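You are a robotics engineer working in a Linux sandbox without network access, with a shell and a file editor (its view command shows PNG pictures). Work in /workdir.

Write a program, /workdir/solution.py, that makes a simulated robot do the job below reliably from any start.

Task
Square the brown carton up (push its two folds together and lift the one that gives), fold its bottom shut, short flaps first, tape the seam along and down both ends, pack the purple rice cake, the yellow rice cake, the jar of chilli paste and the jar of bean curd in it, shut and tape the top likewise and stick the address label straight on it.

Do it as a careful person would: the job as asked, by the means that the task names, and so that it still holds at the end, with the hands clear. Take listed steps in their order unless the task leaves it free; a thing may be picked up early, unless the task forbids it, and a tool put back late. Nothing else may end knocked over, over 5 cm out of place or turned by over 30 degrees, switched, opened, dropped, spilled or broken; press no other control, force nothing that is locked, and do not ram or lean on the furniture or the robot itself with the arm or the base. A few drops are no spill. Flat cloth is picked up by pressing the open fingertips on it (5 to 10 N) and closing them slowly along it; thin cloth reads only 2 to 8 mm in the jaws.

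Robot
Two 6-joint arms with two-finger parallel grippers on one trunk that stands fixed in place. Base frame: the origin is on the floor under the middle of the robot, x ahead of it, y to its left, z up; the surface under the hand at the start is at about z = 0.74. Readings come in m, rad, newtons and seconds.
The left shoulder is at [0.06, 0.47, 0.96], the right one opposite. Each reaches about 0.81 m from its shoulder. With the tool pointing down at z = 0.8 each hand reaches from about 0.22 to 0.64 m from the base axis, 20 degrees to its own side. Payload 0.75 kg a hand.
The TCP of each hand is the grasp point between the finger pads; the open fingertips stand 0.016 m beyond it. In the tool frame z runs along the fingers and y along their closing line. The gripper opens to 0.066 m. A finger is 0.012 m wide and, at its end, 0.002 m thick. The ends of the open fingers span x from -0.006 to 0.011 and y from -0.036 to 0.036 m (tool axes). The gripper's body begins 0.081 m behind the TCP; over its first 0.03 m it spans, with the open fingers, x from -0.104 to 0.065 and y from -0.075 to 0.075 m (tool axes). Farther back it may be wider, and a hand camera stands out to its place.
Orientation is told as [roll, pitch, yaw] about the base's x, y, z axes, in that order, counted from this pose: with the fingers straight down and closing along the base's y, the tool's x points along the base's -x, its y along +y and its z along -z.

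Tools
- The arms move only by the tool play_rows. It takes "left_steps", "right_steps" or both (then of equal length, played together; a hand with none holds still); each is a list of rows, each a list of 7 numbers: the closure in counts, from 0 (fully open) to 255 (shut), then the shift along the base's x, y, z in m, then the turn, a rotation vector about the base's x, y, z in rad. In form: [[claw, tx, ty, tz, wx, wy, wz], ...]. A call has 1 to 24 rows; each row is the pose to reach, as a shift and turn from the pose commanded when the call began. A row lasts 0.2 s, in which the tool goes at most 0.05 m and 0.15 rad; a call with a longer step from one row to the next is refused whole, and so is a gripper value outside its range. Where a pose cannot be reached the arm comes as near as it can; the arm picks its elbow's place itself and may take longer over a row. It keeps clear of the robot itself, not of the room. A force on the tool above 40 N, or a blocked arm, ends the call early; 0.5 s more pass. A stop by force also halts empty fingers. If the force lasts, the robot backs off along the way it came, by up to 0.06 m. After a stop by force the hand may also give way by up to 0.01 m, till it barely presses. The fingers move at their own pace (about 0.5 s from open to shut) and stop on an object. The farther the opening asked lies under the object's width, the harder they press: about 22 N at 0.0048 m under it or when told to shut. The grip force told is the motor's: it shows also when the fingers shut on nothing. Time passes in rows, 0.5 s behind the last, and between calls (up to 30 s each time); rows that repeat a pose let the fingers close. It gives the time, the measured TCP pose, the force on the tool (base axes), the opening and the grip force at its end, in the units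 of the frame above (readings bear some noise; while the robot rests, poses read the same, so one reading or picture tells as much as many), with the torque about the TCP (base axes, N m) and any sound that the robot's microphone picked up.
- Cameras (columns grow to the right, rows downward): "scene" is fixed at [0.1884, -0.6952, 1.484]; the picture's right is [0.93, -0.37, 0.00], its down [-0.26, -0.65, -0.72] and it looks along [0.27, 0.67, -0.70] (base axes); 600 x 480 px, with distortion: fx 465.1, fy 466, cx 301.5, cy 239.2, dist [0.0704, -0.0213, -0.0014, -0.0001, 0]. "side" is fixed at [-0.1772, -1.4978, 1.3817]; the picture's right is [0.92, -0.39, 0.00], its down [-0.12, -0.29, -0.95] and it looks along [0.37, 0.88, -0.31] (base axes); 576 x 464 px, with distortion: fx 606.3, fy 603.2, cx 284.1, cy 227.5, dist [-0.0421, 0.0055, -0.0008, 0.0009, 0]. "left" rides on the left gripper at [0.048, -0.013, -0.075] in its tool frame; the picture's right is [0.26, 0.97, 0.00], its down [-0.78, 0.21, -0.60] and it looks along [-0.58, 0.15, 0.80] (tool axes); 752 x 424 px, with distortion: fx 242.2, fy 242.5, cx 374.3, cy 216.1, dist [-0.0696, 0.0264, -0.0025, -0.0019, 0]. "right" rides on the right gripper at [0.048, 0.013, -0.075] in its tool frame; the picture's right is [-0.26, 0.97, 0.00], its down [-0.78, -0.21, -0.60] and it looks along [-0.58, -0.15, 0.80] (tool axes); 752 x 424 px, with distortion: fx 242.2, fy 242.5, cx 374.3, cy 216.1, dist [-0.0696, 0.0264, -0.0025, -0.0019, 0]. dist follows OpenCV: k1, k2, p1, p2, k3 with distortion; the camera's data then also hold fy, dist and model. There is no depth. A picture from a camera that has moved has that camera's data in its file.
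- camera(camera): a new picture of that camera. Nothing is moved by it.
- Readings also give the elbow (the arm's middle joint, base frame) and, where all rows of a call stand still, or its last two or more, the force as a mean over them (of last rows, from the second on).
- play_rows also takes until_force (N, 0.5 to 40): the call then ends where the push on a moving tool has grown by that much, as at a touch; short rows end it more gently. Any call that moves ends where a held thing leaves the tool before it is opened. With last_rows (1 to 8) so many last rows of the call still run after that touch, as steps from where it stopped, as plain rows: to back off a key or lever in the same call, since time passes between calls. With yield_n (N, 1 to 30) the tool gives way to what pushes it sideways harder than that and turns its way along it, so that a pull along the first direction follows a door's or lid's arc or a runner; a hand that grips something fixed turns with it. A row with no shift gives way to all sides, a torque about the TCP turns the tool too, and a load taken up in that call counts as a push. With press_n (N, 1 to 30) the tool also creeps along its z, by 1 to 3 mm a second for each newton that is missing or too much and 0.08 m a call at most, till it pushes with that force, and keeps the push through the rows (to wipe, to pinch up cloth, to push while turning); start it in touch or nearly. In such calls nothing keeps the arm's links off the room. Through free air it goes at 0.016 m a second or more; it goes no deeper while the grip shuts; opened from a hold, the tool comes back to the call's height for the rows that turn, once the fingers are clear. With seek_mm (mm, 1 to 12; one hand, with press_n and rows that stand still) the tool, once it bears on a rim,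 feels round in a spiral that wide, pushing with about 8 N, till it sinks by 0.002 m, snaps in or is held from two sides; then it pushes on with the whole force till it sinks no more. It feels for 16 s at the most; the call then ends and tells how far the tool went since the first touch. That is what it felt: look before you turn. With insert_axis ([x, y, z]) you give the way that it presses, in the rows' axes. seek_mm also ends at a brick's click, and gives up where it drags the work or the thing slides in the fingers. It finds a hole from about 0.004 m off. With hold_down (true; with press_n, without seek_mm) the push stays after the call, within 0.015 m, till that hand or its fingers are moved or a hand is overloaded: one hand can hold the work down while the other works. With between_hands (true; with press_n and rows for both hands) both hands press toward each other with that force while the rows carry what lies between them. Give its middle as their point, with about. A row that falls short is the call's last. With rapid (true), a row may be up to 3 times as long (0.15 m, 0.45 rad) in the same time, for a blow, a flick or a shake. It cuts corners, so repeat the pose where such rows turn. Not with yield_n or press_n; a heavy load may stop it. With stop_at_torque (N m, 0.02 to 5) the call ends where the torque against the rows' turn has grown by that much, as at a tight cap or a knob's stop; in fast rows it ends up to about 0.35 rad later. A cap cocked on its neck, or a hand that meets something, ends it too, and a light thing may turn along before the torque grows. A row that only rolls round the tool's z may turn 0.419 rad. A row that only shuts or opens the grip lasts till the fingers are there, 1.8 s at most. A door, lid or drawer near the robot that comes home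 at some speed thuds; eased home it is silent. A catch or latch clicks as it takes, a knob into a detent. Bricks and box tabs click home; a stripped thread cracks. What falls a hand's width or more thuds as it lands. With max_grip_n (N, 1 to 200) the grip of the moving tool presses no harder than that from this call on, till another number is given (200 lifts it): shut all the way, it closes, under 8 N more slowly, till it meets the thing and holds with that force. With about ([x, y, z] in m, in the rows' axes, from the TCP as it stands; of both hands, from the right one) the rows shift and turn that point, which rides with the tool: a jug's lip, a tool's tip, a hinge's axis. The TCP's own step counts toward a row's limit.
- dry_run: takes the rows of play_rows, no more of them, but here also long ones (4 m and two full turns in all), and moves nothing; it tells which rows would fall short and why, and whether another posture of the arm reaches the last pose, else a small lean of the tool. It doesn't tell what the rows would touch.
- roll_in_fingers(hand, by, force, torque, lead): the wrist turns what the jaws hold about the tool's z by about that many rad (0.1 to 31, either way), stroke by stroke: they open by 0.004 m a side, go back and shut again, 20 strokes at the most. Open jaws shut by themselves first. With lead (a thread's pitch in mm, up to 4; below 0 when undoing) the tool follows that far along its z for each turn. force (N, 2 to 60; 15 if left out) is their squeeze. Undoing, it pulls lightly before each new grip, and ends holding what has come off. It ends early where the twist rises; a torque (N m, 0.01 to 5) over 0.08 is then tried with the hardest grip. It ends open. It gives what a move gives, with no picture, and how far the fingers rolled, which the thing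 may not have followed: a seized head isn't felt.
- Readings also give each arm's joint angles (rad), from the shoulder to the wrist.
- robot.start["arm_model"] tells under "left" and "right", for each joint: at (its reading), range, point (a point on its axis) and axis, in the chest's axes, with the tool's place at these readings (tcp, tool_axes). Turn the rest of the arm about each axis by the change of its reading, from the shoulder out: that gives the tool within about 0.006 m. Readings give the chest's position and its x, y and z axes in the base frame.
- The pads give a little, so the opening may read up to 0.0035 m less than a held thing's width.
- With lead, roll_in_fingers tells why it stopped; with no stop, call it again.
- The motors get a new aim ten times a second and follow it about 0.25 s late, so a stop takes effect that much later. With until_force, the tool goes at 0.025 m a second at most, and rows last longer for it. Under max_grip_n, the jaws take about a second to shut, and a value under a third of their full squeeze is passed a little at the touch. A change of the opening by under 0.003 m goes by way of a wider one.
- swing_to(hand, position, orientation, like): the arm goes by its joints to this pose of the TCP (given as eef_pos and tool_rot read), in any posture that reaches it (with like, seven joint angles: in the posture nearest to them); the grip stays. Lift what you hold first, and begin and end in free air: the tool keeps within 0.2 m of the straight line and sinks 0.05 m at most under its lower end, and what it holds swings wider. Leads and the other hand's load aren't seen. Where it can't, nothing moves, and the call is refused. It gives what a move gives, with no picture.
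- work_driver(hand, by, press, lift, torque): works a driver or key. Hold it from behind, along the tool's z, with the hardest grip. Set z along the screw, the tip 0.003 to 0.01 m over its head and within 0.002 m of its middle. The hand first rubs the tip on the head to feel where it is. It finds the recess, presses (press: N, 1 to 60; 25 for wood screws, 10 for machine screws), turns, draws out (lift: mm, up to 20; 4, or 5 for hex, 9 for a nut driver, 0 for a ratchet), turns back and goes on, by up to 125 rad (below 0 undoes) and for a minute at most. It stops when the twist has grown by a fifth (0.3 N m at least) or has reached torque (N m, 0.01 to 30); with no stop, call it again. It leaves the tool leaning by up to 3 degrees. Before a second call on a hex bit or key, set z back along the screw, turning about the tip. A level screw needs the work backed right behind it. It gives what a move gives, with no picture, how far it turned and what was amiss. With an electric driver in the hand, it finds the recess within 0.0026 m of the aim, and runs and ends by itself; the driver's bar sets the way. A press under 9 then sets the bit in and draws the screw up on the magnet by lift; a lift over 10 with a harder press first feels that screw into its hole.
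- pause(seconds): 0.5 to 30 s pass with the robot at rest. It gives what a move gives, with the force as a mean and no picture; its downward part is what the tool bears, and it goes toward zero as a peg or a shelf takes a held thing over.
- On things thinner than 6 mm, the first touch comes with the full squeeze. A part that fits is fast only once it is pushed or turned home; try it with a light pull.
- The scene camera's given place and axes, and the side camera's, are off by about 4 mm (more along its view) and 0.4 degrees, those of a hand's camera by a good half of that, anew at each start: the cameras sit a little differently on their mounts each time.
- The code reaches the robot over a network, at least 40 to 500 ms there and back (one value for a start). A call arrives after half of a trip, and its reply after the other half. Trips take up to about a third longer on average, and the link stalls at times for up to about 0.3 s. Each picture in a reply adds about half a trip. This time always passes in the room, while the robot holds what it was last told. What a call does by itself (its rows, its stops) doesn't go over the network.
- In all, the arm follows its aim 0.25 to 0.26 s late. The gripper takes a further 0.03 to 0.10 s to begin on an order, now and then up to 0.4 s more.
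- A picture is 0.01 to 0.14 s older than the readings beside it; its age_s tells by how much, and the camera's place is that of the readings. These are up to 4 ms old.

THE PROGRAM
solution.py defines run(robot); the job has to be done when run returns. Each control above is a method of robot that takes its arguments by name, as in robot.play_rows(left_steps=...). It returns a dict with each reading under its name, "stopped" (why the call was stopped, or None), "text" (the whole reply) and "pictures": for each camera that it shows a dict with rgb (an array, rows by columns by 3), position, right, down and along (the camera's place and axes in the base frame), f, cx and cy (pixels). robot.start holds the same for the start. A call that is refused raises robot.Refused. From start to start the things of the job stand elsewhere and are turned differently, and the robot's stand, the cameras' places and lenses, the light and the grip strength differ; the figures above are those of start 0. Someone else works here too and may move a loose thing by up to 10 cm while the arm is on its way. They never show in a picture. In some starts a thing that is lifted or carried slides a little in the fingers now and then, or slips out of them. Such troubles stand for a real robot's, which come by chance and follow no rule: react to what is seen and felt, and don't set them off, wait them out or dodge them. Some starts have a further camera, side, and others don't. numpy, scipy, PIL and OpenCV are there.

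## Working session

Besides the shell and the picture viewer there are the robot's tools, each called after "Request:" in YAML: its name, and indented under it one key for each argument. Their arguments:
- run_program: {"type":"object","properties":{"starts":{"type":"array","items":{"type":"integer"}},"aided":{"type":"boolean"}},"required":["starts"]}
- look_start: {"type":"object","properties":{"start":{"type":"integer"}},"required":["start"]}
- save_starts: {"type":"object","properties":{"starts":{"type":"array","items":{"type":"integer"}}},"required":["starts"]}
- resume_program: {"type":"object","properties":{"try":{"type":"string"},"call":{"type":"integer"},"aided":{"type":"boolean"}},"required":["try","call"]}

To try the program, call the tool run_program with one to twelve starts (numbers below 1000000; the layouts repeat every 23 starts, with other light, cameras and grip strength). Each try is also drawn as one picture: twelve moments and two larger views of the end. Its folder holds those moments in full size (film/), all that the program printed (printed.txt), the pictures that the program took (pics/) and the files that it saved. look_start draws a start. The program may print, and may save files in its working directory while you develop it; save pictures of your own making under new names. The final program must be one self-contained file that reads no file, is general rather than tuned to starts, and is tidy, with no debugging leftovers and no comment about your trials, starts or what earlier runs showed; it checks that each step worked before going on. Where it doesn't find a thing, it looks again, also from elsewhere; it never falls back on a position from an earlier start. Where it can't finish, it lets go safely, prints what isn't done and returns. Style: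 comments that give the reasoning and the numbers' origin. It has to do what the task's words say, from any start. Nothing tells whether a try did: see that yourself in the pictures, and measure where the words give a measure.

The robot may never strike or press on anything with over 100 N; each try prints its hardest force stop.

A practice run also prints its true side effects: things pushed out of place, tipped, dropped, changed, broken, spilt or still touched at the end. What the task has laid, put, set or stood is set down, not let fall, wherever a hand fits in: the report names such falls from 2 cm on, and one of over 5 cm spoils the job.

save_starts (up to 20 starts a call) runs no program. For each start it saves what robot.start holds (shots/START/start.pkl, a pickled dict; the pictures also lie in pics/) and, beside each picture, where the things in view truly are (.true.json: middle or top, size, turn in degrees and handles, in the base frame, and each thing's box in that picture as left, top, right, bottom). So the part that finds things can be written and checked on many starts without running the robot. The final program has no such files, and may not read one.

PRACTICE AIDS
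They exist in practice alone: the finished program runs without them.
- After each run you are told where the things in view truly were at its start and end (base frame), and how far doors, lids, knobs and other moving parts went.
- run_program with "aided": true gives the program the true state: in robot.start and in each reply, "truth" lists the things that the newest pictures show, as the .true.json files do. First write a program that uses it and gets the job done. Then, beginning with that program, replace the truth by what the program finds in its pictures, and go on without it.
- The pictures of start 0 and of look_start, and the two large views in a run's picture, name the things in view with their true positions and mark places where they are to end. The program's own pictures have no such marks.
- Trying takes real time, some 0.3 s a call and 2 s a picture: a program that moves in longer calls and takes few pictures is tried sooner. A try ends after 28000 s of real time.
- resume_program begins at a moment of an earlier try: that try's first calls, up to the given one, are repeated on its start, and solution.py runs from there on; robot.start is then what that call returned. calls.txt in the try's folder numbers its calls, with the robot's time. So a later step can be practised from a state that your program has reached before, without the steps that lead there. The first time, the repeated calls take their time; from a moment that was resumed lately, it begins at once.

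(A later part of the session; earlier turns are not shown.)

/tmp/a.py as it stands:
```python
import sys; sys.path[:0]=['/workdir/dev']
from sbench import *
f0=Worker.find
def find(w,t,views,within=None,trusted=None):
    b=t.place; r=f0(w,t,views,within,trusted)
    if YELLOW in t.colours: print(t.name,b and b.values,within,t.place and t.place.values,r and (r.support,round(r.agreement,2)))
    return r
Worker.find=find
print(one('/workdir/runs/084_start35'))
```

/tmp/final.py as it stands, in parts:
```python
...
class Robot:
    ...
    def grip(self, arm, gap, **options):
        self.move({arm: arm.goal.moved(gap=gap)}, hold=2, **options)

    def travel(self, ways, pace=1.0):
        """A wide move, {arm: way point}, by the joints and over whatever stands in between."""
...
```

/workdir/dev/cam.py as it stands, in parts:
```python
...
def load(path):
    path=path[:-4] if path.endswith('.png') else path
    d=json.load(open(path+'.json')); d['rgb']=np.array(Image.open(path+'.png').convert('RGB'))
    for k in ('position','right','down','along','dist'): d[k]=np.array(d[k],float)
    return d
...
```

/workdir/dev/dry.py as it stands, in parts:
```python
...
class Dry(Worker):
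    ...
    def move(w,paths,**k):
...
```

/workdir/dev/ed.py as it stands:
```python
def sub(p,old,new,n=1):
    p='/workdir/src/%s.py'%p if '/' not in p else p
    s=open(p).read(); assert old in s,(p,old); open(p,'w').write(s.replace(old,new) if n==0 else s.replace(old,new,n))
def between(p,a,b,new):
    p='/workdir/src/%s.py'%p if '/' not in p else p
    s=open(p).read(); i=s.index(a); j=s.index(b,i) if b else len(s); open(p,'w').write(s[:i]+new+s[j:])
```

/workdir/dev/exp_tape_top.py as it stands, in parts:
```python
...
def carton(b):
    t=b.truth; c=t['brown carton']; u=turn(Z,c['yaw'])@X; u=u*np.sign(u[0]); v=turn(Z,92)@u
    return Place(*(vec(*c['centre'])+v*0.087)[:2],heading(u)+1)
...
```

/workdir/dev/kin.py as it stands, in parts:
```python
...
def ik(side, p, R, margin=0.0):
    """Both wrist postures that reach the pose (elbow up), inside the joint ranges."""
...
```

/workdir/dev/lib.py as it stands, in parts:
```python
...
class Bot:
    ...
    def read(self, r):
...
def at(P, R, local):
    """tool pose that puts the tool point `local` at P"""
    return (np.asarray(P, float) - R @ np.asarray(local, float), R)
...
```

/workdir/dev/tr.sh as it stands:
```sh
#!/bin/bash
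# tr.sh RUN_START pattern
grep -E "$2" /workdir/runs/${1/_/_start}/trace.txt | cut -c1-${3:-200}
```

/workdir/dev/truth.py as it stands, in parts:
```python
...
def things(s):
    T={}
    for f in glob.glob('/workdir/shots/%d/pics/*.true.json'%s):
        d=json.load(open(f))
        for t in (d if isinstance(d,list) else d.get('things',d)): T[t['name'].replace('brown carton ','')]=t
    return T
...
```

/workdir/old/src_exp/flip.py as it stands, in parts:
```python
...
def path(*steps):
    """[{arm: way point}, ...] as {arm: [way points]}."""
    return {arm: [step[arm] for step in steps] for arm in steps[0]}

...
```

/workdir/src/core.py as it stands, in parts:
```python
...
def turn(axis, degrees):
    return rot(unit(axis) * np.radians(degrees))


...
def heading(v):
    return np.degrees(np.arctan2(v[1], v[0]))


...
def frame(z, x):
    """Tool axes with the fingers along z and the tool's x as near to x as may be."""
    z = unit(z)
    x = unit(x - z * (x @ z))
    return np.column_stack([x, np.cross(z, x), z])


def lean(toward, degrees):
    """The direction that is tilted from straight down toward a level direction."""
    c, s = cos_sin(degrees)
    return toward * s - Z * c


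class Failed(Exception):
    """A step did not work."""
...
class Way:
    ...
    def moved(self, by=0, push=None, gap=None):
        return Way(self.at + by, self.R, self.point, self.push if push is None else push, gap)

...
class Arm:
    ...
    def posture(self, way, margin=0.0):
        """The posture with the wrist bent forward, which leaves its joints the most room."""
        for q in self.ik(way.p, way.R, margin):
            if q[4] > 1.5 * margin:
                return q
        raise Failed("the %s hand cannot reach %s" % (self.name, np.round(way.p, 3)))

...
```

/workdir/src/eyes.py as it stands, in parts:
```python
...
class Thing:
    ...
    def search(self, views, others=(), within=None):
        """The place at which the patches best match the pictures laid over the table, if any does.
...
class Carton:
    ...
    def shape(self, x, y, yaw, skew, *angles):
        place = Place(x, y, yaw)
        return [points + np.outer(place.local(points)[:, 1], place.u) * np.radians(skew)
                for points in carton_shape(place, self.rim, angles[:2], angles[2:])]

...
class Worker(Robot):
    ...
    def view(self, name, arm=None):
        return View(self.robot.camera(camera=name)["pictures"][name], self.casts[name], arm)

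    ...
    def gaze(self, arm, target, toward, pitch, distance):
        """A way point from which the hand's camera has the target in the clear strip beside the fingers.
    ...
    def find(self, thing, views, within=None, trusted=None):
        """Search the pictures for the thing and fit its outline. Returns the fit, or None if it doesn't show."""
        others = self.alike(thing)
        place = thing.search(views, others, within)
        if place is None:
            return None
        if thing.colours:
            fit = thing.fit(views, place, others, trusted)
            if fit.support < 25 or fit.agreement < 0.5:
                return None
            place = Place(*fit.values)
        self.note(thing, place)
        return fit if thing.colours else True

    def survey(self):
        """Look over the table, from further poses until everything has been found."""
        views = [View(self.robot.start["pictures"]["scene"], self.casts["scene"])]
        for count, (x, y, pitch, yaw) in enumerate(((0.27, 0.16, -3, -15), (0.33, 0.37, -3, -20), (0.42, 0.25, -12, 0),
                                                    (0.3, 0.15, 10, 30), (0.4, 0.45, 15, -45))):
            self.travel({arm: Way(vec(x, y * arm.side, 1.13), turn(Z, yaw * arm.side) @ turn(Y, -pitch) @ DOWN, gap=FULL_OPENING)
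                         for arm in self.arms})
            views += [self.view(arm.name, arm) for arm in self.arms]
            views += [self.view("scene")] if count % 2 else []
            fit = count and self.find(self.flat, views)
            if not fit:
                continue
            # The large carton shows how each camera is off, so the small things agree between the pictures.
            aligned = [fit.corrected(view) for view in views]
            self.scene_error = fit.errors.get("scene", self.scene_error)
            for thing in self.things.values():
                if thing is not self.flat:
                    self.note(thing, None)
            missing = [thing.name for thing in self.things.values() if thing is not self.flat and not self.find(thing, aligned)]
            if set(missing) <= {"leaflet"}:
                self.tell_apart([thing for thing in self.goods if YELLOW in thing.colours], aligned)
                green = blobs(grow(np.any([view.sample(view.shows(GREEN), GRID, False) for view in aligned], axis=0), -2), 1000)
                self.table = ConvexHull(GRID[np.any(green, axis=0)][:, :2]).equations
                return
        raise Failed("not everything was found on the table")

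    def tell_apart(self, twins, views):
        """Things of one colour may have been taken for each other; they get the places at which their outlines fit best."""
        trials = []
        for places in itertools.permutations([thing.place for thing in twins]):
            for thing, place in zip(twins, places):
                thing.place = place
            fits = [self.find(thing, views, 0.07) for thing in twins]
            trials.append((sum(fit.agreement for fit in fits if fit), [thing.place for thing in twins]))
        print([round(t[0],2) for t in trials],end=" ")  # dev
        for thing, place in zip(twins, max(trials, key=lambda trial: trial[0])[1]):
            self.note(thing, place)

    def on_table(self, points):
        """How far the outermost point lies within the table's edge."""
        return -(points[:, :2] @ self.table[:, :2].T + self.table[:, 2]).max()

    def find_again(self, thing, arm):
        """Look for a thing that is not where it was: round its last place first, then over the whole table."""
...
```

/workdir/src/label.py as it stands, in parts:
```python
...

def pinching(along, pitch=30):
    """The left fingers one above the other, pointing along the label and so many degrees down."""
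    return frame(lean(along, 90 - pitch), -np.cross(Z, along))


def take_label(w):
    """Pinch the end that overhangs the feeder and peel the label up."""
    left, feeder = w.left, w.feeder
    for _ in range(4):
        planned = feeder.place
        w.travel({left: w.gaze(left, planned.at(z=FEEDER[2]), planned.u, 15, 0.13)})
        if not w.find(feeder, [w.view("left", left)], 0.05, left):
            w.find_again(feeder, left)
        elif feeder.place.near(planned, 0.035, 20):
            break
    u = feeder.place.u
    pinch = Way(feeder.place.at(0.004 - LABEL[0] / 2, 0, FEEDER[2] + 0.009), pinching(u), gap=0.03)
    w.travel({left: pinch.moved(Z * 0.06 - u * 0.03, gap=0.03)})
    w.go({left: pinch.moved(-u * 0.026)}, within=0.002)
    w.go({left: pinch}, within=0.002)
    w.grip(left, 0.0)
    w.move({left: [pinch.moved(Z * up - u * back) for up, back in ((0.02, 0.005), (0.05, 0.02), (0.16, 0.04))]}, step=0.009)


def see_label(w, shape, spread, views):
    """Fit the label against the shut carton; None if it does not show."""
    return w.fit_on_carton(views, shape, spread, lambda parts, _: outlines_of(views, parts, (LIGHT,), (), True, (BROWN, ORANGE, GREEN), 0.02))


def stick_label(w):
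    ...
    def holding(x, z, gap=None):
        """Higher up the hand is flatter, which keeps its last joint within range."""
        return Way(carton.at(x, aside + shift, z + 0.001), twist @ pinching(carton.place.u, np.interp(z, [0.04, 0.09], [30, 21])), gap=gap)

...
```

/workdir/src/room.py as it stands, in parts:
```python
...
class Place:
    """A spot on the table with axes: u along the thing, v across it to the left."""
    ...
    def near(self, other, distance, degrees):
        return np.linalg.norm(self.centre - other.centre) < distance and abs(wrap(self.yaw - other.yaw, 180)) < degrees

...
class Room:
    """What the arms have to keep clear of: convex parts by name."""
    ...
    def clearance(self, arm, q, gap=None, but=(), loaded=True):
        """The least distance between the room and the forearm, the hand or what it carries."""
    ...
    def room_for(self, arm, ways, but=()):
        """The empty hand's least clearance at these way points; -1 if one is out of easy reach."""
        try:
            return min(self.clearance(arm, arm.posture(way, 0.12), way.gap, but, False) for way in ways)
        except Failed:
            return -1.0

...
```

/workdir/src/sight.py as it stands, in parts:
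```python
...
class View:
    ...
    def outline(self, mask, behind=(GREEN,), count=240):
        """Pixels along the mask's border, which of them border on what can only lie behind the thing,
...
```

View /workdir/pics/t.png

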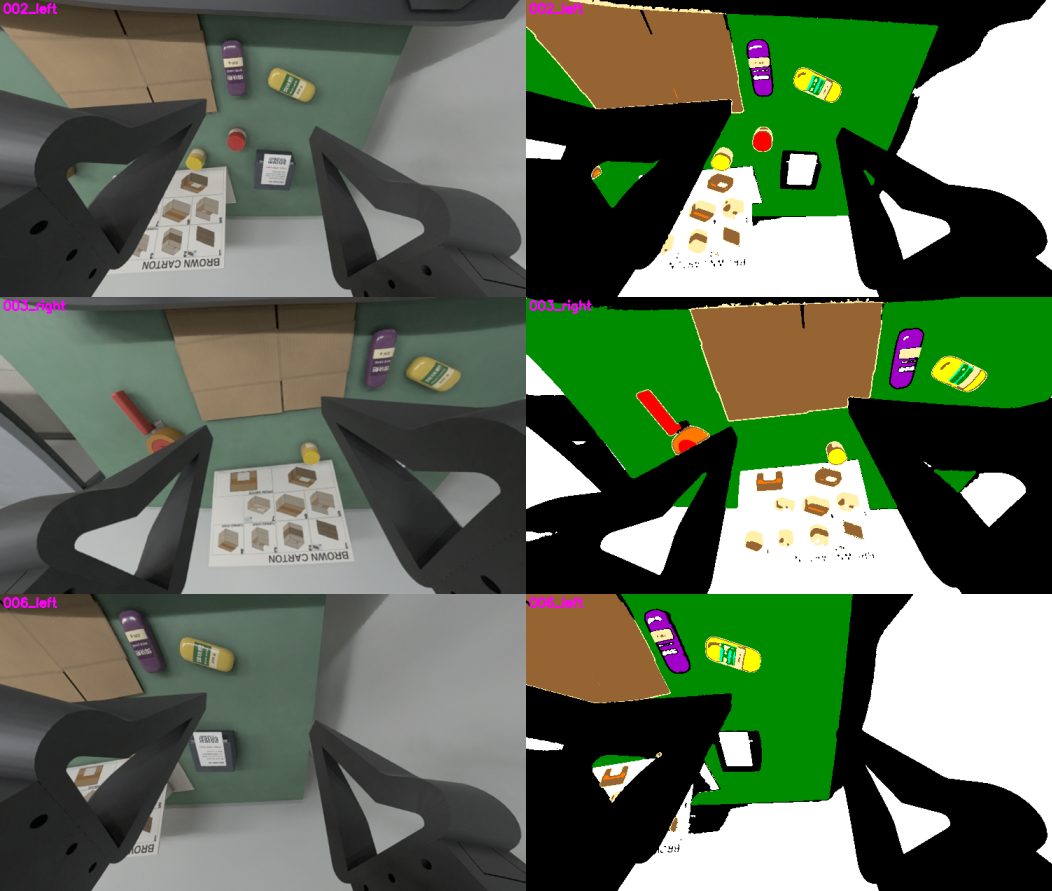

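```bash
cd /workdir && python3 - <<'EOF'
import sys; sys.path.insert(0,'/workdir/dev')
from ed import *
sub('eyes','''                self.tell_apart([thing for thing in self.goods if YELLOW in thing.colours], aligned)
''','')
between('eyes','    def tell_apart(','    def on_table(','')
sub('eyes','''            fit = thing.fit(views, place, others, trusted)
            if fit.support < 25''','''            fit = thing.fit(views, place, others, trusted)
            # The yellow jar can pass for a cake's end; the true cake then is the next best match and has the longer outline.
            if thing.name == "yellow rice cake" and not within:
                second = thing.search(views, others + thing.shape(place)) or place
                fit = max(fit, thing.fit(views, second, others, trusted), key=lambda fit: fit.support * fit.agreement ** 2)
            if fit.support < 25''')
EOF
python3 /tmp/a.py; cat runs/08[04]*/trace.txt runs/078*/trace.txt | grep -E "find (jar|yel|pur)" | grep -v NOT | python3 -c "
import sys,re,collections,numpy as np
d=collections.defaultdict(list)
for l in sys.stdin:
    m=re.search(r'find (.*?) \[.*\] (err (\S+))? ?(\d+)/(\S+)',l)
    if m and m[3]:
        e=[int(x) for x in m[3].split(',')]; d[m[1]].append((float(m[5]),int(m[4]),int(np.hypot(*e[:2]))))
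for k,v in d.items(): print(k,len(v),sorted(v)[:9])
"; dev/tr.sh 084_35 'set_aside|pick|find (pur)' 150 | sed -n '1,12p;30,60p'
```

```text
yellow rice cake None None [ 0.309  0.252 69.612] (642, np.float64(0.9))
jar of bean curd None None [ 0.556 -0.012 -2.964] (140, np.float64(0.99))
yellow rice cake None None [ 0.313  0.25  69.416] (803, np.float64(0.91))
jar of bean curd None None [ 0.552 -0.015  1.322] (170, np.float64(0.99))
084_start35 7 7 2 11 14 ? 7 ? 
purple rice cake 74 [(0.78, 47, 21), (0.87, 113, 9), (0.91, 129, 1), (0.91, 139, 9), (0.92, 138, 4), (0.92, 144, 11), (0.92, 899, 8), (0.93, 139, 5), (0.93, 692, 20)]
yellow rice cake 53 [(0.76, 462, 16), (0.78, 133, 12), (0.8, 113, 351), (0.8, 128, 3), (0.8, 605, 7), (0.8, 667, 16), (0.81, 101, 8), (0.81, 524, 16), (0.82, 139, 10)]
jar of chilli paste 52 [(0.91, 147, 13), (0.94, 249, 31), (0.95, 254, 3), (0.95, 357, 8), (0.97, 67, 8), (0.97, 115, 9), (0.98, 58, 2), (0.98, 111, 4), (0.98, 125, 14)]
jar of bean curd 52 [(0.76, 360, 342), (0.91, 192, 20), (0.92, 157, 14), (0.94, 47, 15), (0.94, 238, 9), (0.95, 120, 9), (0.96, 70, 2), (0.96, 163, 15), (0.97, 308, 10)]
   6 find purple rice cake [0.28 0.1  6.17] err -8,-3,0 955/1.00
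  18 find purple rice cake [0.28 0.1  5.72] err -6,-4,-0 1068/1.00
  33 #11 pick:106 l p438.9,121.5,839.9 e-1,0,-1 F0,0,1 w66
  34 #13 pick:114 l p440.6,105.5,821.9 e-1,1,-1 F-1,2,0 w66
  36 #14 pick:115 l p464.4,99.5,780.5 e-1,-1,0 F-2,2,2 w66
  38 #15 pick:116 l p466.6,98.5,780.2 e1,-2,0 F0,1,-1 w51
  40 #16 pick:121 l p464.5,102.0,826.9 e-1,2,-3 F-1,0,-3 w51
  44 #17 set_aside:150 l p418.8,299.9,828.8 e-1,0,-1 F1,0,-1 w51
  46 #18 set_aside:151 l p420.7,299.6,781.0 e1,0,2 F-4,2,10 w51
  47 #19 set_aside:153 l p417.9,300.6,776.0 e-2,1,-3 F-1,0,1 w66
  49 #20 set_aside:155 l p393.3,324.7,839.0 e-2,0,-2 F3,-1,-2 w66
  52 #21 pick:106 l p289.0,103.9,831.2 e-1,0,0 F-2,2,0 w66
 160 #90 pick:106 l p322.6,275.1,827.1 e0,0,-2 F0,-2,1 w65
 160 find purple rice cake [ 0.26  0.29 80.11] err -1,0,-10 90/0.98
 168 find purple rice cake [  0.24   0.29 -92.28] err -13,0,-2 197/1.00
 171 find purple rice cake [  0.24   0.29 -92.05] err -13,-1,-2 197/1.00
 174 find purple rice cake [  0.24   0.29 -91.92] err -13,-2,-2 196/1.00
 176 find purple rice cake [  0.25   0.29 -92.17] err -10,-1,-2 198/1.00
 176 (pick:125) the purple rice cake could not be gripped
 186 find purple rice cake [  0.24   0.29 -92.2 ] err -12,0,-2 197/1.00
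 189 find purple rice cake [  0.24   0.29 -91.74] err -13,0,-2 200/1.00
 192 find purple rice cake [  0.24   0.29 -92.28] err -13,-3,-2 198/1.00
 194 find purple rice cake [  0.24   0.29 -92.07] err -12,-2,-2 201/1.00
 197 find purple rice cake [  0.24   0.29 -92.13] err -13,-1,-2 200/1.00
 197 (pick:125) the purple rice cake could not be gripped
```

```bash
cd /workdir && cat > /tmp/a.py <<'EOF'
import sys; sys.path[:0]=['/workdir/dev']
from vis import *
from label import *
st=pickle.load(open('/workdir/shots/0/start.pkl','rb')); L=Arm('left',st); room=Room()
def ok(place,pitch,yaw,margin=0.1):
    u=turn(Z,yaw)@place.u
    pinch = Way(place.at(0.004 - LABEL[0] / 2, 0, FEEDER[2] + 0.009), pinching(u,pitch), gap=0.03)
    ways=[pinch.moved(Z * 0.06 - u * 0.03),pinch.moved(-u * 0.026),pinch]+[pinch.moved(Z * up - u * back) for up, back in ((0.02, 0.005), (0.05, 0.02), (0.16, 0.04))]
    try: q=[L.posture(w,margin) for w in ways]
    except Failed: return None
    return min(room.clearance(L,x,0.03) for x in q),np.degrees(q[2])
for s in range(23):
    t=things(s)['address label']; P=Place(*t['centre'][:2],t['yaw']+90)
    print(s,P.values,[ (p,None if ok(P,p,0) is None else round(ok(P,p,0)[0]*1e3)) for p in (30,35,40,45,50)], ok(P,40,0) and ok(P,40,0)[1].round())
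P=Place(0.454,0.284,-29); u=P.u
for p in (30,40):
  pinch = Way(P.at(0.004 - LABEL[0] / 2, 0, FEEDER[2] + 0.009), pinching(u,p), gap=0.03)
  for w in (pinch,pinch.moved(-u*0.026)): print(np.degrees(L.ik(w.p,w.R,-1)).round())
print(np.degrees(JOINT_LOW),np.degrees(JOINT_HIGH))
EOF
python3 /tmp/a.py
```

```text
0 [ 0.617  0.247 22.   ] [(30, 78), (35, None), (40, None), (45, None), (50, None)] None
1 [0.515 0.285 0.   ] [(30, 22), (35, None), (40, None), (45, 54), (50, None)] None
2 [ 0.411  0.146 17.   ] [(30, -21), (35, -15), (40, -7), (45, 0), (50, 6)] [  68.   34.  105.  -64.   58. -141.]
3 [0.565 0.285 0.   ] [(30, 62), (35, None), (40, None), (45, 78), (50, None)] None
4 [0.472 0.325 0.   ] [(30, 3), (35, None), (40, None), (45, 44), (50, None)] None
5 [  0.621   0.283 -14.   ] [(30, None), (35, None), (40, None), (45, None), (50, None)] None
6 [  0.574   0.273 -15.   ] [(30, 73), (35, None), (40, 78), (45, None), (50, None)] [  25.   26.  122. -156.   18. -107.]
7 [  0.454   0.284 -29.   ] [(30, None), (35, None), (40, None), (45, 44), (50, None)] None
8 [0.53  0.271 5.   ] [(30, 38), (35, 47), (40, None), (45, None), (50, None)] None
9 [0.471 0.295 5.   ] [(30, 3), (35, 18), (40, None), (45, None), (50, 54)] None
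10 [ 0.511  0.249 24.   ] [(30, 40), (35, 48), (40, 58), (45, None), (50, None)] [  49.   32.  108.  -72.   51. -143.]
11 [0.523 0.341 6.   ] [(30, 31), (35, None), (40, None), (45, 63), (50, None)] None
12 [ 0.549  0.219 -3.   ] [(30, 56), (35, None), (40, None), (45, 78), (50, None)] None
13 [0.541 0.32  9.   ] [(30, 51), (35, 60), (40, None), (45, None), (50, None)] None
14 [ 0.56   0.173 26.   ] [(30, 71), (35, None), (40, None), (45, None), (50, None)] None
15 [0.562 0.223 1.   ] [(30, 59), (35, None), (40, None), (45, None), (50, None)] None
16 [0.515 0.285 0.   ] [(30, 22), (35, None), (40, None), (45, 54), (50, None)] None
17 [ 0.571  0.286 13.   ] [(30, 66), (35, 73), (40, None), (45, None), (50, None)] None
18 [ 0.598  0.243 17.   ] [(30, 78), (35, None), (40, None), (45, None), (50, None)] None
19 [0.567 0.284 0.   ] [(30, 62), (35, None), (40, None), (45, 78), (50, None)] None
20 [ 0.484  0.337 -6.   ] [(30, 3), (35, None), (40, 32), (45, 44), (50, None)] [  27.   16.  143. -148.   31. -104.]
21 [  0.548   0.27  -26.   ] [(30, None), (35, None), (40, 78), (45, None), (50, None)] [ 20.  23. 127. 167.  20. -81.]
22 [ 0.523  0.23  -1.   ] [(30, 30), (35, None), (40, None), (45, 62), (50, None)] None
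[[ 21.  21. 150. 171.  51. -88.]
 [ 21.  21. 150.  -9. -51.  92.]]
[[ 20.  20. 155. 171.  55. -89.]
 [ 20.  20. 155.  -9. -55.  91.]]
[[ 22.  14. 146. 169.  31. -86.]
 [ 22.  14. 146. -11. -31.  94.]]
[[ 21.  12. 152. 169.  34. -86.]
 [ 21.  12. 152. -11. -34.  94.]]
[-174.981 -103.992    2.005 -174.981 -105.023 -174.981] [174.981  70.015 178.018 174.981 125.993 174.981]
```

```bash
cd /workdir && cat > /tmp/a.py <<'EOF'
import sys; sys.path[:0]=['/workdir/dev']
from vis import *
from label import *
st=pickle.load(open('/workdir/shots/0/start.pkl','rb')); L=Arm('left',st); room=Room()
def ok(place,pitch,yaw,margin=0.12):
    u=place.u
    pinch = Way(place.at(0.018 - LABEL[0] / 2, 0, FEEDER[2] + 0.001), pinching(turn(Z,yaw)@u,pitch), FINGERTIP, gap=0.03)
    ways=[pinch.moved(Z * 0.05 - u * 0.03),pinch.moved(-u * 0.026),pinch]+[pinch.moved(Z * up - u * back) for up, back in ((0.02, 0.005), (0.05, 0.02), (0.1, 0.03), (0.16, 0.04))]
    try: q=np.array([L.posture(w,margin) for w in ways])
    except Failed: return -1
    if q[:,3].max()>0 or np.abs(np.diff(q,axis=0)).max()>0.7: return -1
    return min(room.clearance(L,x,0.03) for x in q)
opts=sorted(itertools.product((0,5,10,15,20,25,30,-5,-10),(30,25,20,35,40,45,50,55)),key=lambda o:abs(o[0])+0.6*abs(o[1]-30))
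for s in range(23):
    t=things(s)['address label']; out=[]
    for dx,dy in ((0,0),(0.015,0.015),(-0.015,0.015),(0.07,0),(-0.07,0),(0,0.07),(0,-0.07)):
        P=Place(t['centre'][0]+dx,t['centre'][1]+dy,t['yaw']+90)
        out.append(next((o for o in opts if ok(P,o[1],o[0])>0.004),None))
    print(s,P.values,out)
C=Place(0.4,-0.02,-32)
for d in (0,10,20,30):
  for x,z in ((-0.023,0.11),(-0.048,0.018),(-0.12,0.09)):
    w=Way(C.at(x,0.04,UPRIGHT+z),pinching(C.u,np.interp(z,[0.04,0.09],[30,21]))); n=w.R[:,1]*np.sign(w.R[2,1]); w=Way(w.p,turn(n,d)@w.R); print(d,np.degrees(L.posture(w)).round(),room.clearance(L,L.posture(w)).round(3),w.R[2,1].round(1))
EOF
python3 /tmp/a.py
```

```text
0 [ 0.617  0.177 22.   ] [(0, 30), (0, 30), (0, 30), (0, 20), (0, 30), (0, 30), (0, 25)]
1 [0.515 0.215 0.   ] [(0, 30), (0, 30), (0, 30), (0, 30), (0, 35), (0, 30), (0, 30)]
2 [ 0.411  0.076 17.   ] [(5, 50), (0, 40), (10, 55), (0, 35), None, (5, 50), (10, 50)]
3 [0.565 0.215 0.   ] [(0, 30), (0, 30), (0, 30), (0, 30), (5, 35), (0, 30), (0, 30)]
4 [0.472 0.255 0.   ] [(5, 35), (10, 35), (10, 35), (0, 30), (30, 50), (15, 35), (0, 35)]
5 [  0.621   0.213 -14.   ] [(5, 30), (5, 30), (5, 30), (5, 25), (0, 30), (10, 30), (0, 30)]
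6 [  0.574   0.203 -15.   ] [(0, 30), (5, 30), (0, 30), (5, 30), (0, 30), (10, 30), (0, 30)]
7 [  0.454   0.214 -29.   ] [None, None, None, (15, 30), None, None, (25, 35)]
8 [0.53  0.201 5.   ] [(0, 30), (0, 30), (0, 30), (0, 30), (0, 35), (0, 30), (0, 30)]
9 [0.471 0.225 5.   ] [(0, 35), (0, 35), (0, 35), (0, 30), (25, 50), (5, 35), (0, 35)]
10 [ 0.511  0.179 24.   ] [(0, 30), (0, 30), (0, 30), (0, 30), (0, 35), (0, 30), (0, 30)]
11 [0.523 0.271 6.   ] [(0, 30), (0, 30), (0, 30), (0, 30), (0, 35), (0, 30), (0, 30)]
12 [ 0.549  0.149 -3.   ] [(0, 30), (0, 30), (0, 30), (0, 30), (0, 35), (0, 30), (0, 30)]
13 [0.541 0.25  9.   ] [(0, 30), (0, 30), (0, 30), (0, 30), (0, 35), (0, 30), (0, 30)]
14 [ 0.56   0.103 26.   ] [(0, 30), (0, 30), (0, 30), (0, 20), (0, 30), (0, 30), (0, 20)]
15 [0.562 0.153 1.   ] [(0, 30), (0, 30), (0, 30), (0, 25), (0, 35), (0, 30), (0, 30)]
16 [0.515 0.215 0.   ] [(0, 30), (0, 30), (0, 30), (0, 30), (0, 35), (0, 30), (0, 30)]
17 [ 0.571  0.216 13.   ] [(0, 30), (0, 30), (0, 30), (0, 30), (0, 30), (0, 30), (0, 30)]
18 [ 0.598  0.173 17.   ] [(0, 30), (0, 30), (0, 30), (0, 25), (0, 30), (0, 30), (0, 25)]
19 [0.567 0.214 0.   ] [(0, 30), (0, 30), (0, 30), (0, 30), (5, 30), (0, 30), (0, 30)]
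20 [ 0.484  0.267 -6.   ] [(15, 35), (0, 30), (15, 35), (0, 30), None, (25, 35), (5, 35)]
21 [  0.548   0.2   -26.   ] [(10, 30), (15, 30), (15, 30), (15, 30), (30, 35), (20, 30), (5, 30)]
22 [ 0.523  0.16  -1.   ] [(0, 30), (0, 30), (0, 30), (0, 30), (0, 35), (0, 30), (0, 30)]
0 [  62.   19.  109. -116.   31. -139.] 0.077 -0.9
0 [  63.   27.  113. -119.   31. -131.] 0.037 -0.9
0 [  71.   11.  128. -118.   42. -128.] 0.02 -0.9
10 [  66.   23.  104. -100.   42. -152.] 0.069 -0.9
10 [  67.   29.  108. -100.   40. -146.] 0.025 -0.9
10 [  75.   14.  123. -102.   51. -139.] 0.02 -0.9
20 [  69.   27.   97.  -90.   53. -159.] 0.063 -0.9
20 [  70.   33.  101.  -88.   50. -155.] 0.017 -0.9
20 [  78.   19.  116.  -91.   60. -146.] 0.018 -0.9
30 [  71.   32.   89.  -83.   65. -164.] 0.06 -0.9
30 [  72.   38.   93.  -80.   62. -161.] 0.013 -0.9
30 [  80.   24.  108.  -83.   70. -151.] 0.016 -0.9
```

```bash
cd /workdir && cat > /tmp/b.py <<'EOF'
exec(open('/tmp/a.py').read().split('opts=')[0])
P=Place(0.454,0.284,-29); u=P.u
for yaw in (0,15,25,35):
  for pitch in (30,40,50):
    pinch = Way(P.at(0.018 - LABEL[0] / 2, 0, FEEDER[2] + 0.001), pinching(turn(Z,yaw)@u,pitch), FINGERTIP, gap=0.03)
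    ways=[pinch.moved(Z * 0.05 - u * 0.03),pinch.moved(-u * 0.026),pinch,pinch.moved(Z*0.16-u*0.04)]
    print(yaw,pitch,[(np.degrees(q[2:]).round().astype(int).tolist(),round(room.clearance(L,q,0.03)*1e3)) for w in ways for q in L.ik(w.p,w.R,-1)[:1]])
EOF
python3 /tmp/b.py; grep -n "swing" dev/lib.py | head
```

```text
0 30 [([156, 168, 40, -85], 34), ([155, 171, 55, -89], 3), ([150, 171, 51, -88], 15), ([150, 120, 10, -35], 78)]
0 40 [([151, 161, 20, -78], 48), ([151, 169, 33, -86], 34), ([146, 169, 30, -85], 34), ([143, 29, 14, 56], 101)]
0 50 [([145, 96, 5, -11], 64), ([146, 161, 14, -77], 60), ([141, 160, 12, -75], 60), ([135, 10, 27, 75], 117)]
15 30 [([155, -152, 41, -101], 23), ([154, -157, 54, -93], 3), ([149, -157, 50, -95], 3), ([150, -101, 19, -157], 78)]
15 40 [([150, -139, 22, -116], 45), ([151, -154, 34, -100], 34), ([145, -152, 31, -102], 34), ([142, -49, 19, 150], 101)]
15 50 [([144, -87, 11, -170], 53), ([145, -137, 16, -118], 56), ([140, -132, 14, -125], 60), ([135, -22, 30, 123], 114)]
25 30 [([152, -128, 44, -110], 23), ([151, -137, 53, -97], 3), ([146, -137, 50, -100], 3), ([147, -89, 34, -158], 78)]
25 40 [([148, -113, 29, -129], 43), ([148, -130, 36, -109], 34), ([143, -128, 34, -112], 34), ([140, -60, 32, 172], 101)]
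25 50 [([142, -78, 20, -167], 49), ([143, -110, 21, -133], 53), ([138, -105, 20, -139], 60), ([133, -36, 36, 146], 113)]
35 30 [([147, -109, 49, -117], 23), ([146, -118, 53, -103], 3), ([141, -118, 51, -106], 3), ([142, -81, 47, -156], 78)]
35 40 [([144, -95, 37, -135], 43), ([144, -110, 39, -116], 34), ([139, -108, 38, -120], 34), ([137, -62, 43, -177], 101)]
35 50 [([139, -71, 30, -163], 50), ([140, -92, 28, -139], 53), ([135, -88, 27, -144], 60), ([130, -42, 44, 162], 113)]
86:    def swing(self, h, p, R, like=None, fix=1):
88:        self.read(self.robot.swing_to(hand=h, position=list(map(float, p)), orientation=list(map(float, to_rpy(R))), **kw))
```

```bash
cd /workdir && python3 - <<'EOF'
import sys; sys.path.insert(0,'/workdir/dev')
from ed import *
between('label','def pinching(','def see_label(','''def pinching(along, pitch):
    """The left fingers one above the other, pointing along a level direction and so many degrees down."""
    return frame(lean(along, 90 - pitch), -np.cross(Z, along))


def way_to_the_label(w):
    """Way points to the label's free end, and from there upward; and by how much the hand stands askew to it.

    Near the arms' plate the hand has to be steeper, and askew where the forearm would have to make a half turn."""
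    place = w.feeder.place
    for askew, pitch in sorted(itertools.product(range(0, 31, 5), range(20, 56, 5)), key=lambda pair: pair[0] + 0.6 * abs(pair[1] - 30)):
        ways = [Way(place.at(0.018 - LABEL[0] / 2 - back, 0, FEEDER[2] + 0.001 + up),
                    pinching(turn(Z, askew) @ place.u, np.interp(up, [0.02, 0.14], [pitch, 21])), FINGERTIP)
                for back, up in ((0.03, 0.05), (0.026, 0), (0, 0), (0.005, 0.02), (0.02, 0.05), (0.03, 0.1), (0.04, 0.16))]
        if w.room.room_for(w.left, [way.moved(gap=0.03) for way in ways], [w.feeder.name]) > 0.002:
            postures = np.array([w.left.posture(way) for way in ways])
            if postures[:, 3].max() < 0 and np.abs(np.diff(postures, axis=0)).max() < 0.7:
                return ways[:3], ways[3:], askew
    raise Failed("the label is out of reach")


def take_label(w):
    """Pinch the end that overhangs the feeder and peel the label up. Returns how far the hand is askew to it."""
    left, feeder = w.left, w.feeder
    for _ in range(4):
        planned = feeder.place
        w.travel({left: w.gaze(left, planned.at(z=FEEDER[2]), planned.u, 15, 0.13)})
        if not w.find(feeder, [w.view("left", left)], 0.05, left):
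            w.find_again(feeder, left)
        elif feeder.place.near(planned, 0.035, 20):
            break
    (above, before, pinch), peel, askew = way_to_the_label(w)
    w.travel({left: above.moved(gap=0.03)})
    w.go({left: before}, within=0.002)
    w.go({left: pinch}, within=0.002)
    w.grip(left, 0.0)
    w.move({left: peel}, step=0.009)
    return askew


''')
sub('label','    take_label(w)\n','    askew = take_label(w)\n')
sub('label','''        return Way(carton.at(x, aside + shift, z + 0.001), twist @ pinching(carton.place.u, np.interp(z, [0.04, 0.09], [30, 21])), gap=gap)''',
'''        R = twist @ pinching(carton.place.u, np.interp(z, [0.04, 0.09], [30, 21]))
        return Way(carton.at(x, aside + shift, z + 0.001) + R @ FINGERTIP, R @ turn(Y, -askew), FINGERTIP, gap=gap)''')
sub('eyes','''fit.support < 25 or fit.agreement < 0.5''','''fit.support < 25 or fit.agreement < (0.82 if thing.shape is jar_shape else 0.5)''')
EOF
cat > /tmp/b.py <<'EOF'
exec(open('/tmp/a.py').read().split('opts=')[0])
class W: pass
w=W(); w.left=L; w.room=room; w.feeder=W(); w.feeder.name='f'
for s in range(23):
    t=things(s)['address label']; out=[]
    for dx,dy in ((0,0),(0.015,0.015),(-0.015,0.015),(0.07,0),(-0.07,0),(0,0.07),(0,-0.07)):
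        w.feeder.place=P=Place(t['centre'][0]+dx,t['centre'][1]+dy,t['yaw']+90)
        try: a,b,k=way_to_the_label(w); out.append((k,round(np.degrees(np.arcsin(-a[2].R[2,2])))))
        except Failed: out.append(None)
    print(s,out)
R=pinching(X,30); print(heading((R@turn(Y,-10))[:,2]))
EOF
python3 /tmp/b.py; grep -l "feeder" runs/0[78]*/printed.txt | head -0; grep -h "find label feeder" runs/0[78]*/trace.txt | awk '{print $0}' | grep -E "err -?[0-9]{2}|err -?[0-9]+,-?[0-9]{2}" | sort -k8 | tail -40 | cut -c1-90 | awk -F'err' '{split($2,a,","); if (a[1]*a[1]+a[2]*a[2]>900) print}'
```

```text
0 [(0, 30), (0, 30), (0, 30), (0, 30), (0, 30), (0, 30), (0, 30)]
1 [(0, 30), (0, 30), (0, 30), (0, 30), (0, 30), (0, 30), (0, 30)]
2 [(0, 55), (0, 40), (5, 55), (0, 30), None, (0, 55), (0, 55)]
3 [(0, 30), (0, 30), (0, 30), (0, 30), (0, 30), (0, 30), (0, 30)]
4 [(0, 30), (0, 30), (0, 30), (0, 30), (20, 55), (0, 30), (0, 30)]
5 [(0, 30), (5, 30), (5, 30), (5, 30), (0, 30), (10, 30), (0, 30)]
6 [(0, 30), (0, 35), (0, 30), (0, 35), (0, 30), (10, 30), (0, 30)]
7 [(10, 30), (15, 30), (15, 30), (15, 30), None, (25, 30), (5, 30)]
8 [(0, 30), (0, 30), (0, 30), (0, 30), (0, 30), (0, 30), (0, 30)]
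9 [(0, 30), (0, 30), (0, 30), (0, 30), (15, 55), (0, 30), (0, 30)]
10 [(0, 30), (0, 30), (0, 30), (0, 30), (0, 30), (0, 30), (0, 30)]
11 [(0, 30), (0, 30), (0, 30), (0, 30), (0, 30), (0, 30), (0, 30)]
12 [(0, 30), (0, 30), (0, 30), (0, 30), (0, 30), (0, 30), (0, 30)]
13 [(0, 30), (0, 30), (0, 30), (0, 30), (0, 30), (0, 30), (0, 30)]
14 [(0, 30), (0, 30), (0, 30), (0, 30), (0, 30), (0, 30), (0, 30)]
15 [(0, 30), (0, 30), (0, 30), (0, 30), (0, 30), (0, 30), (0, 30)]
16 [(0, 30), (0, 30), (0, 30), (0, 30), (0, 30), (0, 30), (0, 30)]
17 [(0, 30), (0, 30), (0, 30), (0, 30), (0, 30), (0, 30), (0, 30)]
18 [(0, 30), (0, 30), (0, 30), (0, 30), (0, 30), (0, 30), (0, 30)]
19 [(0, 30), (0, 30), (0, 30), (0, 30), (0, 30), (0, 30), (0, 30)]
20 [(0, 30), (0, 30), (0, 30), (0, 30), (0, 55), (5, 30), (0, 30)]
21 [(10, 30), (15, 30), (15, 30), (15, 30), (10, 30), (20, 30), (5, 30)]
22 [(0, 30), (0, 30), (0, 30), (0, 30), (0, 30), (0, 30), (0, 30)]
11.50839336582232
```

```bash
cd /workdir && python3 - <<'EOF'
import sys; sys.path.insert(0,'/workdir/dev')
from ed import *
between('label','    place = w.feeder.place\n    for askew','def take_label(','''    place, best = w.feeder.place, (-np.inf,)
    for askew, pitch in itertools.product(range(0, 31, 5), range(20, 56, 5)):
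        ways = [Way(place.at(0.018 - LABEL[0] / 2 - back, 0, FEEDER[2] + 0.001 + up),
                    pinching(turn(Z, askew) @ place.u, np.interp(up, [0.02, 0.14], [pitch, 21])), FINGERTIP, gap=0.03)
                for back, up in ((0.03, 0.05), (0.026, 0), (0, 0), (0.005, 0.02), (0.02, 0.05), (0.03, 0.1), (0.04, 0.16))]
        clear = w.room.room_for(w.left, ways, [w.feeder.name])
        if clear > -0.01:
            postures = np.array([w.left.posture(way) for way in ways])
            if postures[:, 3].max() < 0 and np.abs(np.diff(postures, axis=0)).max() < 0.7:
                best = max(best, (min(clear, 0.012) - 0.0007 * askew - 0.0005 * abs(pitch - 30), askew, ways), key=lambda entry: entry[0])
    if len(best) == 1:
        raise Failed("the label is out of reach")
    _, askew, ways = best
    return ways[:3], [way.moved(gap=0.0) for way in ways[3:]], askew


''')
sub('label','w.travel({left: above.moved(gap=0.03)})','w.travel({left: above})')
EOF
python3 /tmp/b.py | sed -n '3p;5p;8p;10p;21,22p'; for s in 26 34; do dev/tr.sh 084_$s 'fold_top|fold_long|^ *[0-9]+ [a-z]+=|carton \[' 200 | awk '/fold_top/{f=1} f' | sed -n 1,24p; echo; done; grep -h "rice cake middle" -o -E runs/084_start26/*.txt | head -1
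```

```text
2 [(0, 55), (0, 45), (0, 55), (0, 35), None, (0, 55), (0, 55)]
4 [(0, 35), (0, 35), (0, 35), (0, 30), (0, 55), (0, 35), (0, 35)]
7 [(10, 35), (15, 35), (15, 35), (15, 30), (5, 50), (20, 40), (0, 40)]
9 [(0, 35), (0, 35), (0, 35), (0, 30), (0, 55), (0, 35), (0, 35)]
20 [(0, 35), (0, 35), (0, 35), (0, 30), (0, 55), (5, 35), (0, 35)]
21 [(10, 30), (15, 30), (15, 30), (15, 30), (10, 35), (20, 30), (5, 30)]
1098 #661 fold_top:164 l p286.7,60.0,940.2 e0,4,-5 F0,0,1 w10 | r p493.0,-155.6,947.1 e0,-2,0 F1,0,1 w66
1099 #662 fold_top:165 l p286.9,57.3,901.7 e1,2,-3 F0,-1,2 w10 | r p493.8,-155.5,908.2 e1,-2,1 F0,1,2 w66
1100 #663 fold_top:165 l p285.4,57.5,901.5 e-1,2,-3 F0,0,-1 w10
1101 #664 fold_top:165 l p286.0,53.8,906.4 e0,-2,2 F0,0,-2 w10
1102 #665 fold_top:166 l p332.3,21.6,897.6 e-4,-1,0 F-5,6,2 w10 | r p446.9,-125.0,901.9 e6,-5,3 F7,1,2 w66
1104 #666 fold_top:168 l p351.5,7.0,844.2 e-4,-3,2 F-3,4,4 w11 | r p451.4,-102.0,848.3 e4,-4,4 F1,-2,8 w66
1106 #667 fold_top:174 r p458.2,-96.9,846.0 e5,-8,1 F-7,-6,7 w66
1107 #668 fold_top:176 l p335.7,23.6,802.9 e6,-4,7 F5,-4,6 w11
1120 #670 fold_top:178 l p348.4,13.1,883.4 e0,-2,1 F2,-4,-1 w11
1126 #671 fold_long_flaps:43 l p459.8,122.6,937.7 e1,2,-4 F-1,1,1 w60
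1126 #672 fold_long_flaps:44 l p454.8,113.1,918.1 e2,1,0 F0,0,1 w60
1128 #673 fold_long_flaps:46 l p421.1,61.7,916.9 e6,8,-4 F7,3,1 w60
1130 #674 fold_long_flaps:46 l p417.4,53.8,915.3 e11,12,1 F0,11,3 w59
1130 #675 fold_long_flaps:46 l p422.5,50.2,910.1 e24,20,6 F-1,16,9 w59
1130 (fold_long_flaps:48) a long flap jams on a short one
1130 btf=17 bw=91 fbf=90 ftf=-28 lbf=90 ltf=78 lw=89 rtf=85 rw=89
1143 carton [ 0.405 -0.02 ] [-31.  -0.  90.  90. -22.   3.] 508/0.81 true u0 v-3 yaw0 tilt90 btf=3 bw=91 fbf=90 ftf=-22 ltf=45 lw=89 rbf=90 rtf=84 rw=89
1150 #687 fold_top:164 l p282.1,56.1,941.4 e0,2,-3 F2,0,1 w10 | r p496.4,-147.8,947.7 e0,-1,1 F0,0,2 w66
1151 #688 fold_top:165 l p282.0,56.2,903.0 e0,2,-2 F1,0,1 w10 | r p494.8,-148.9,907.9 e-1,-2,1 F0,0,1 w66
1153 #689 fold_top:166 l p333.5,26.4,894.0 e0,3,-3 F-1,4,0 w10 | r p439.4,-115.0,895.4 e-4,0,-4 F4,2,-1 w66
1155 #690 fold_top:168 l p350.6,13.1,838.3 e-3,1,-4 F-3,3,2 w10 | r p448.6,-95.7,844.7 e0,-2,0 F-1,-1,6 w66
1156 #691 fold_top:174 r p458.0,-90.0,844.3 e4,-6,0 F-6,-3,5 w66
1158 #692 fold_top:176 l p333.9,25.6,801.6 e8,-2,5 F7,-5,6 w10
1170 #694 fold_top:178 l p345.8,16.7,879.1 e0,0,-3 F2,-4,0 w10

 781 #434 fold_top:164 l p289.5,61.6,942.5 e-1,-1,-2 F0,0,1 w9 | r p495.4,-148.1,943.8 e1,0,-3 F0,0,1 w66
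 782 #435 fold_top:165 l p289.1,62.3,903.4 e-1,-1,-1 F1,0,1 w9 | r p494.7,-148.5,905.0 e0,0,-2 F1,0,1 w66
 784 #436 fold_top:166 l p335.2,28.6,894.7 e-4,-1,-3 F-5,6,2 w9 | r p453.2,-121.2,899.7 e10,-7,1 F8,0,3 w66
 786 #437 fold_top:168 l p354.8,15.6,839.8 e-4,-1,-2 F-3,3,3 w9 | r p458.1,-97.6,853.8 e9,-5,9 F1,-1,12 w66
 787 #438 fold_top:174 r p461.9,-92.3,847.9 e6,-9,3 F-7,-7,10 w66
 789 #439 fold_top:176 l p338.9,32.1,800.9 e6,-2,4 F5,-3,6 w9
 802 #441 fold_top:178 l p350.3,22.3,878.9 e-1,0,-3 F2,-3,-1 w9
 807 #442 fold_long_flaps:43 l p460.3,124.0,942.6 e-1,-1,1 F0,0,1 w60
 808 #443 fold_long_flaps:44 l p454.6,113.9,918.5 e-1,-3,0 F0,1,1 w60
 810 #444 fold_long_flaps:46 l p423.1,65.9,917.0 e5,6,-3 F4,4,-3 w60
 811 #445 fold_long_flaps:46 l p418.9,56.9,914.9 e9,9,0 F0,10,4 w59
 812 #446 fold_long_flaps:46 l p424.4,53.3,910.9 e22,17,6 F0,16,12 w60
 812 (fold_long_flaps:48) a long flap jams on a short one
 812 bbf=90 btf=19 bw=91 fbf=90 ftf=-27 lbf=90 ltf=79 lw=89 rtf=86
 826 carton [ 0.406 -0.014] [-31.  -0.  90.  90. -21.   2.] 475/0.79 true u-4 v-6 yaw1 tilt90 btf=3 bw=91 fbf=90 ftf=-21 ltf=46 lw=89 rbf=90 rtf=84 rw=89
 833 #458 fold_top:164 l p284.1,58.4,942.7 e1,0,-2 F0,-1,1 w10 | r p498.1,-142.0,945.0 e-1,-1,-2 F0,0,0 w66
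 834 #459 fold_top:165 l p284.1,58.7,902.2 e1,0,-3 F0,0,1 w10 | r p500.2,-141.2,907.9 e1,-1,1 F1,1,0 w66
 836 #460 fold_top:166 l p337.6,30.0,897.3 e3,2,0 F-1,3,0 w10 | r p441.6,-106.7,892.0 e-4,3,-7 F4,2,-1 w66
 838 #461 fold_top:168 l p351.3,16.5,837.3 e-3,0,-5 F-2,3,1 w10 | r p448.8,-90.0,843.5 e-2,-2,-1 F-2,-1,7 w66
 839 #462 fold_top:174 r p458.2,-83.6,844.0 e2,-5,-1 F-6,-6,8 w66
 841 #463 fold_top:176 l p333.2,30.8,799.9 e6,-2,3 F5,-4,5 w10
 854 #465 fold_top:178 l p347.2,19.1,878.2 e1,-2,-4 F0,-3,0 w10
 860 #466 fold_long_flaps:43 l p436.5,105.1,940.6 e0,-1,-1 F1,1,1 w60
 860 #467 fold_long_flaps:44 l p429.0,93.8,917.2 e-3,-4,-1 F0,0,1 w60
```

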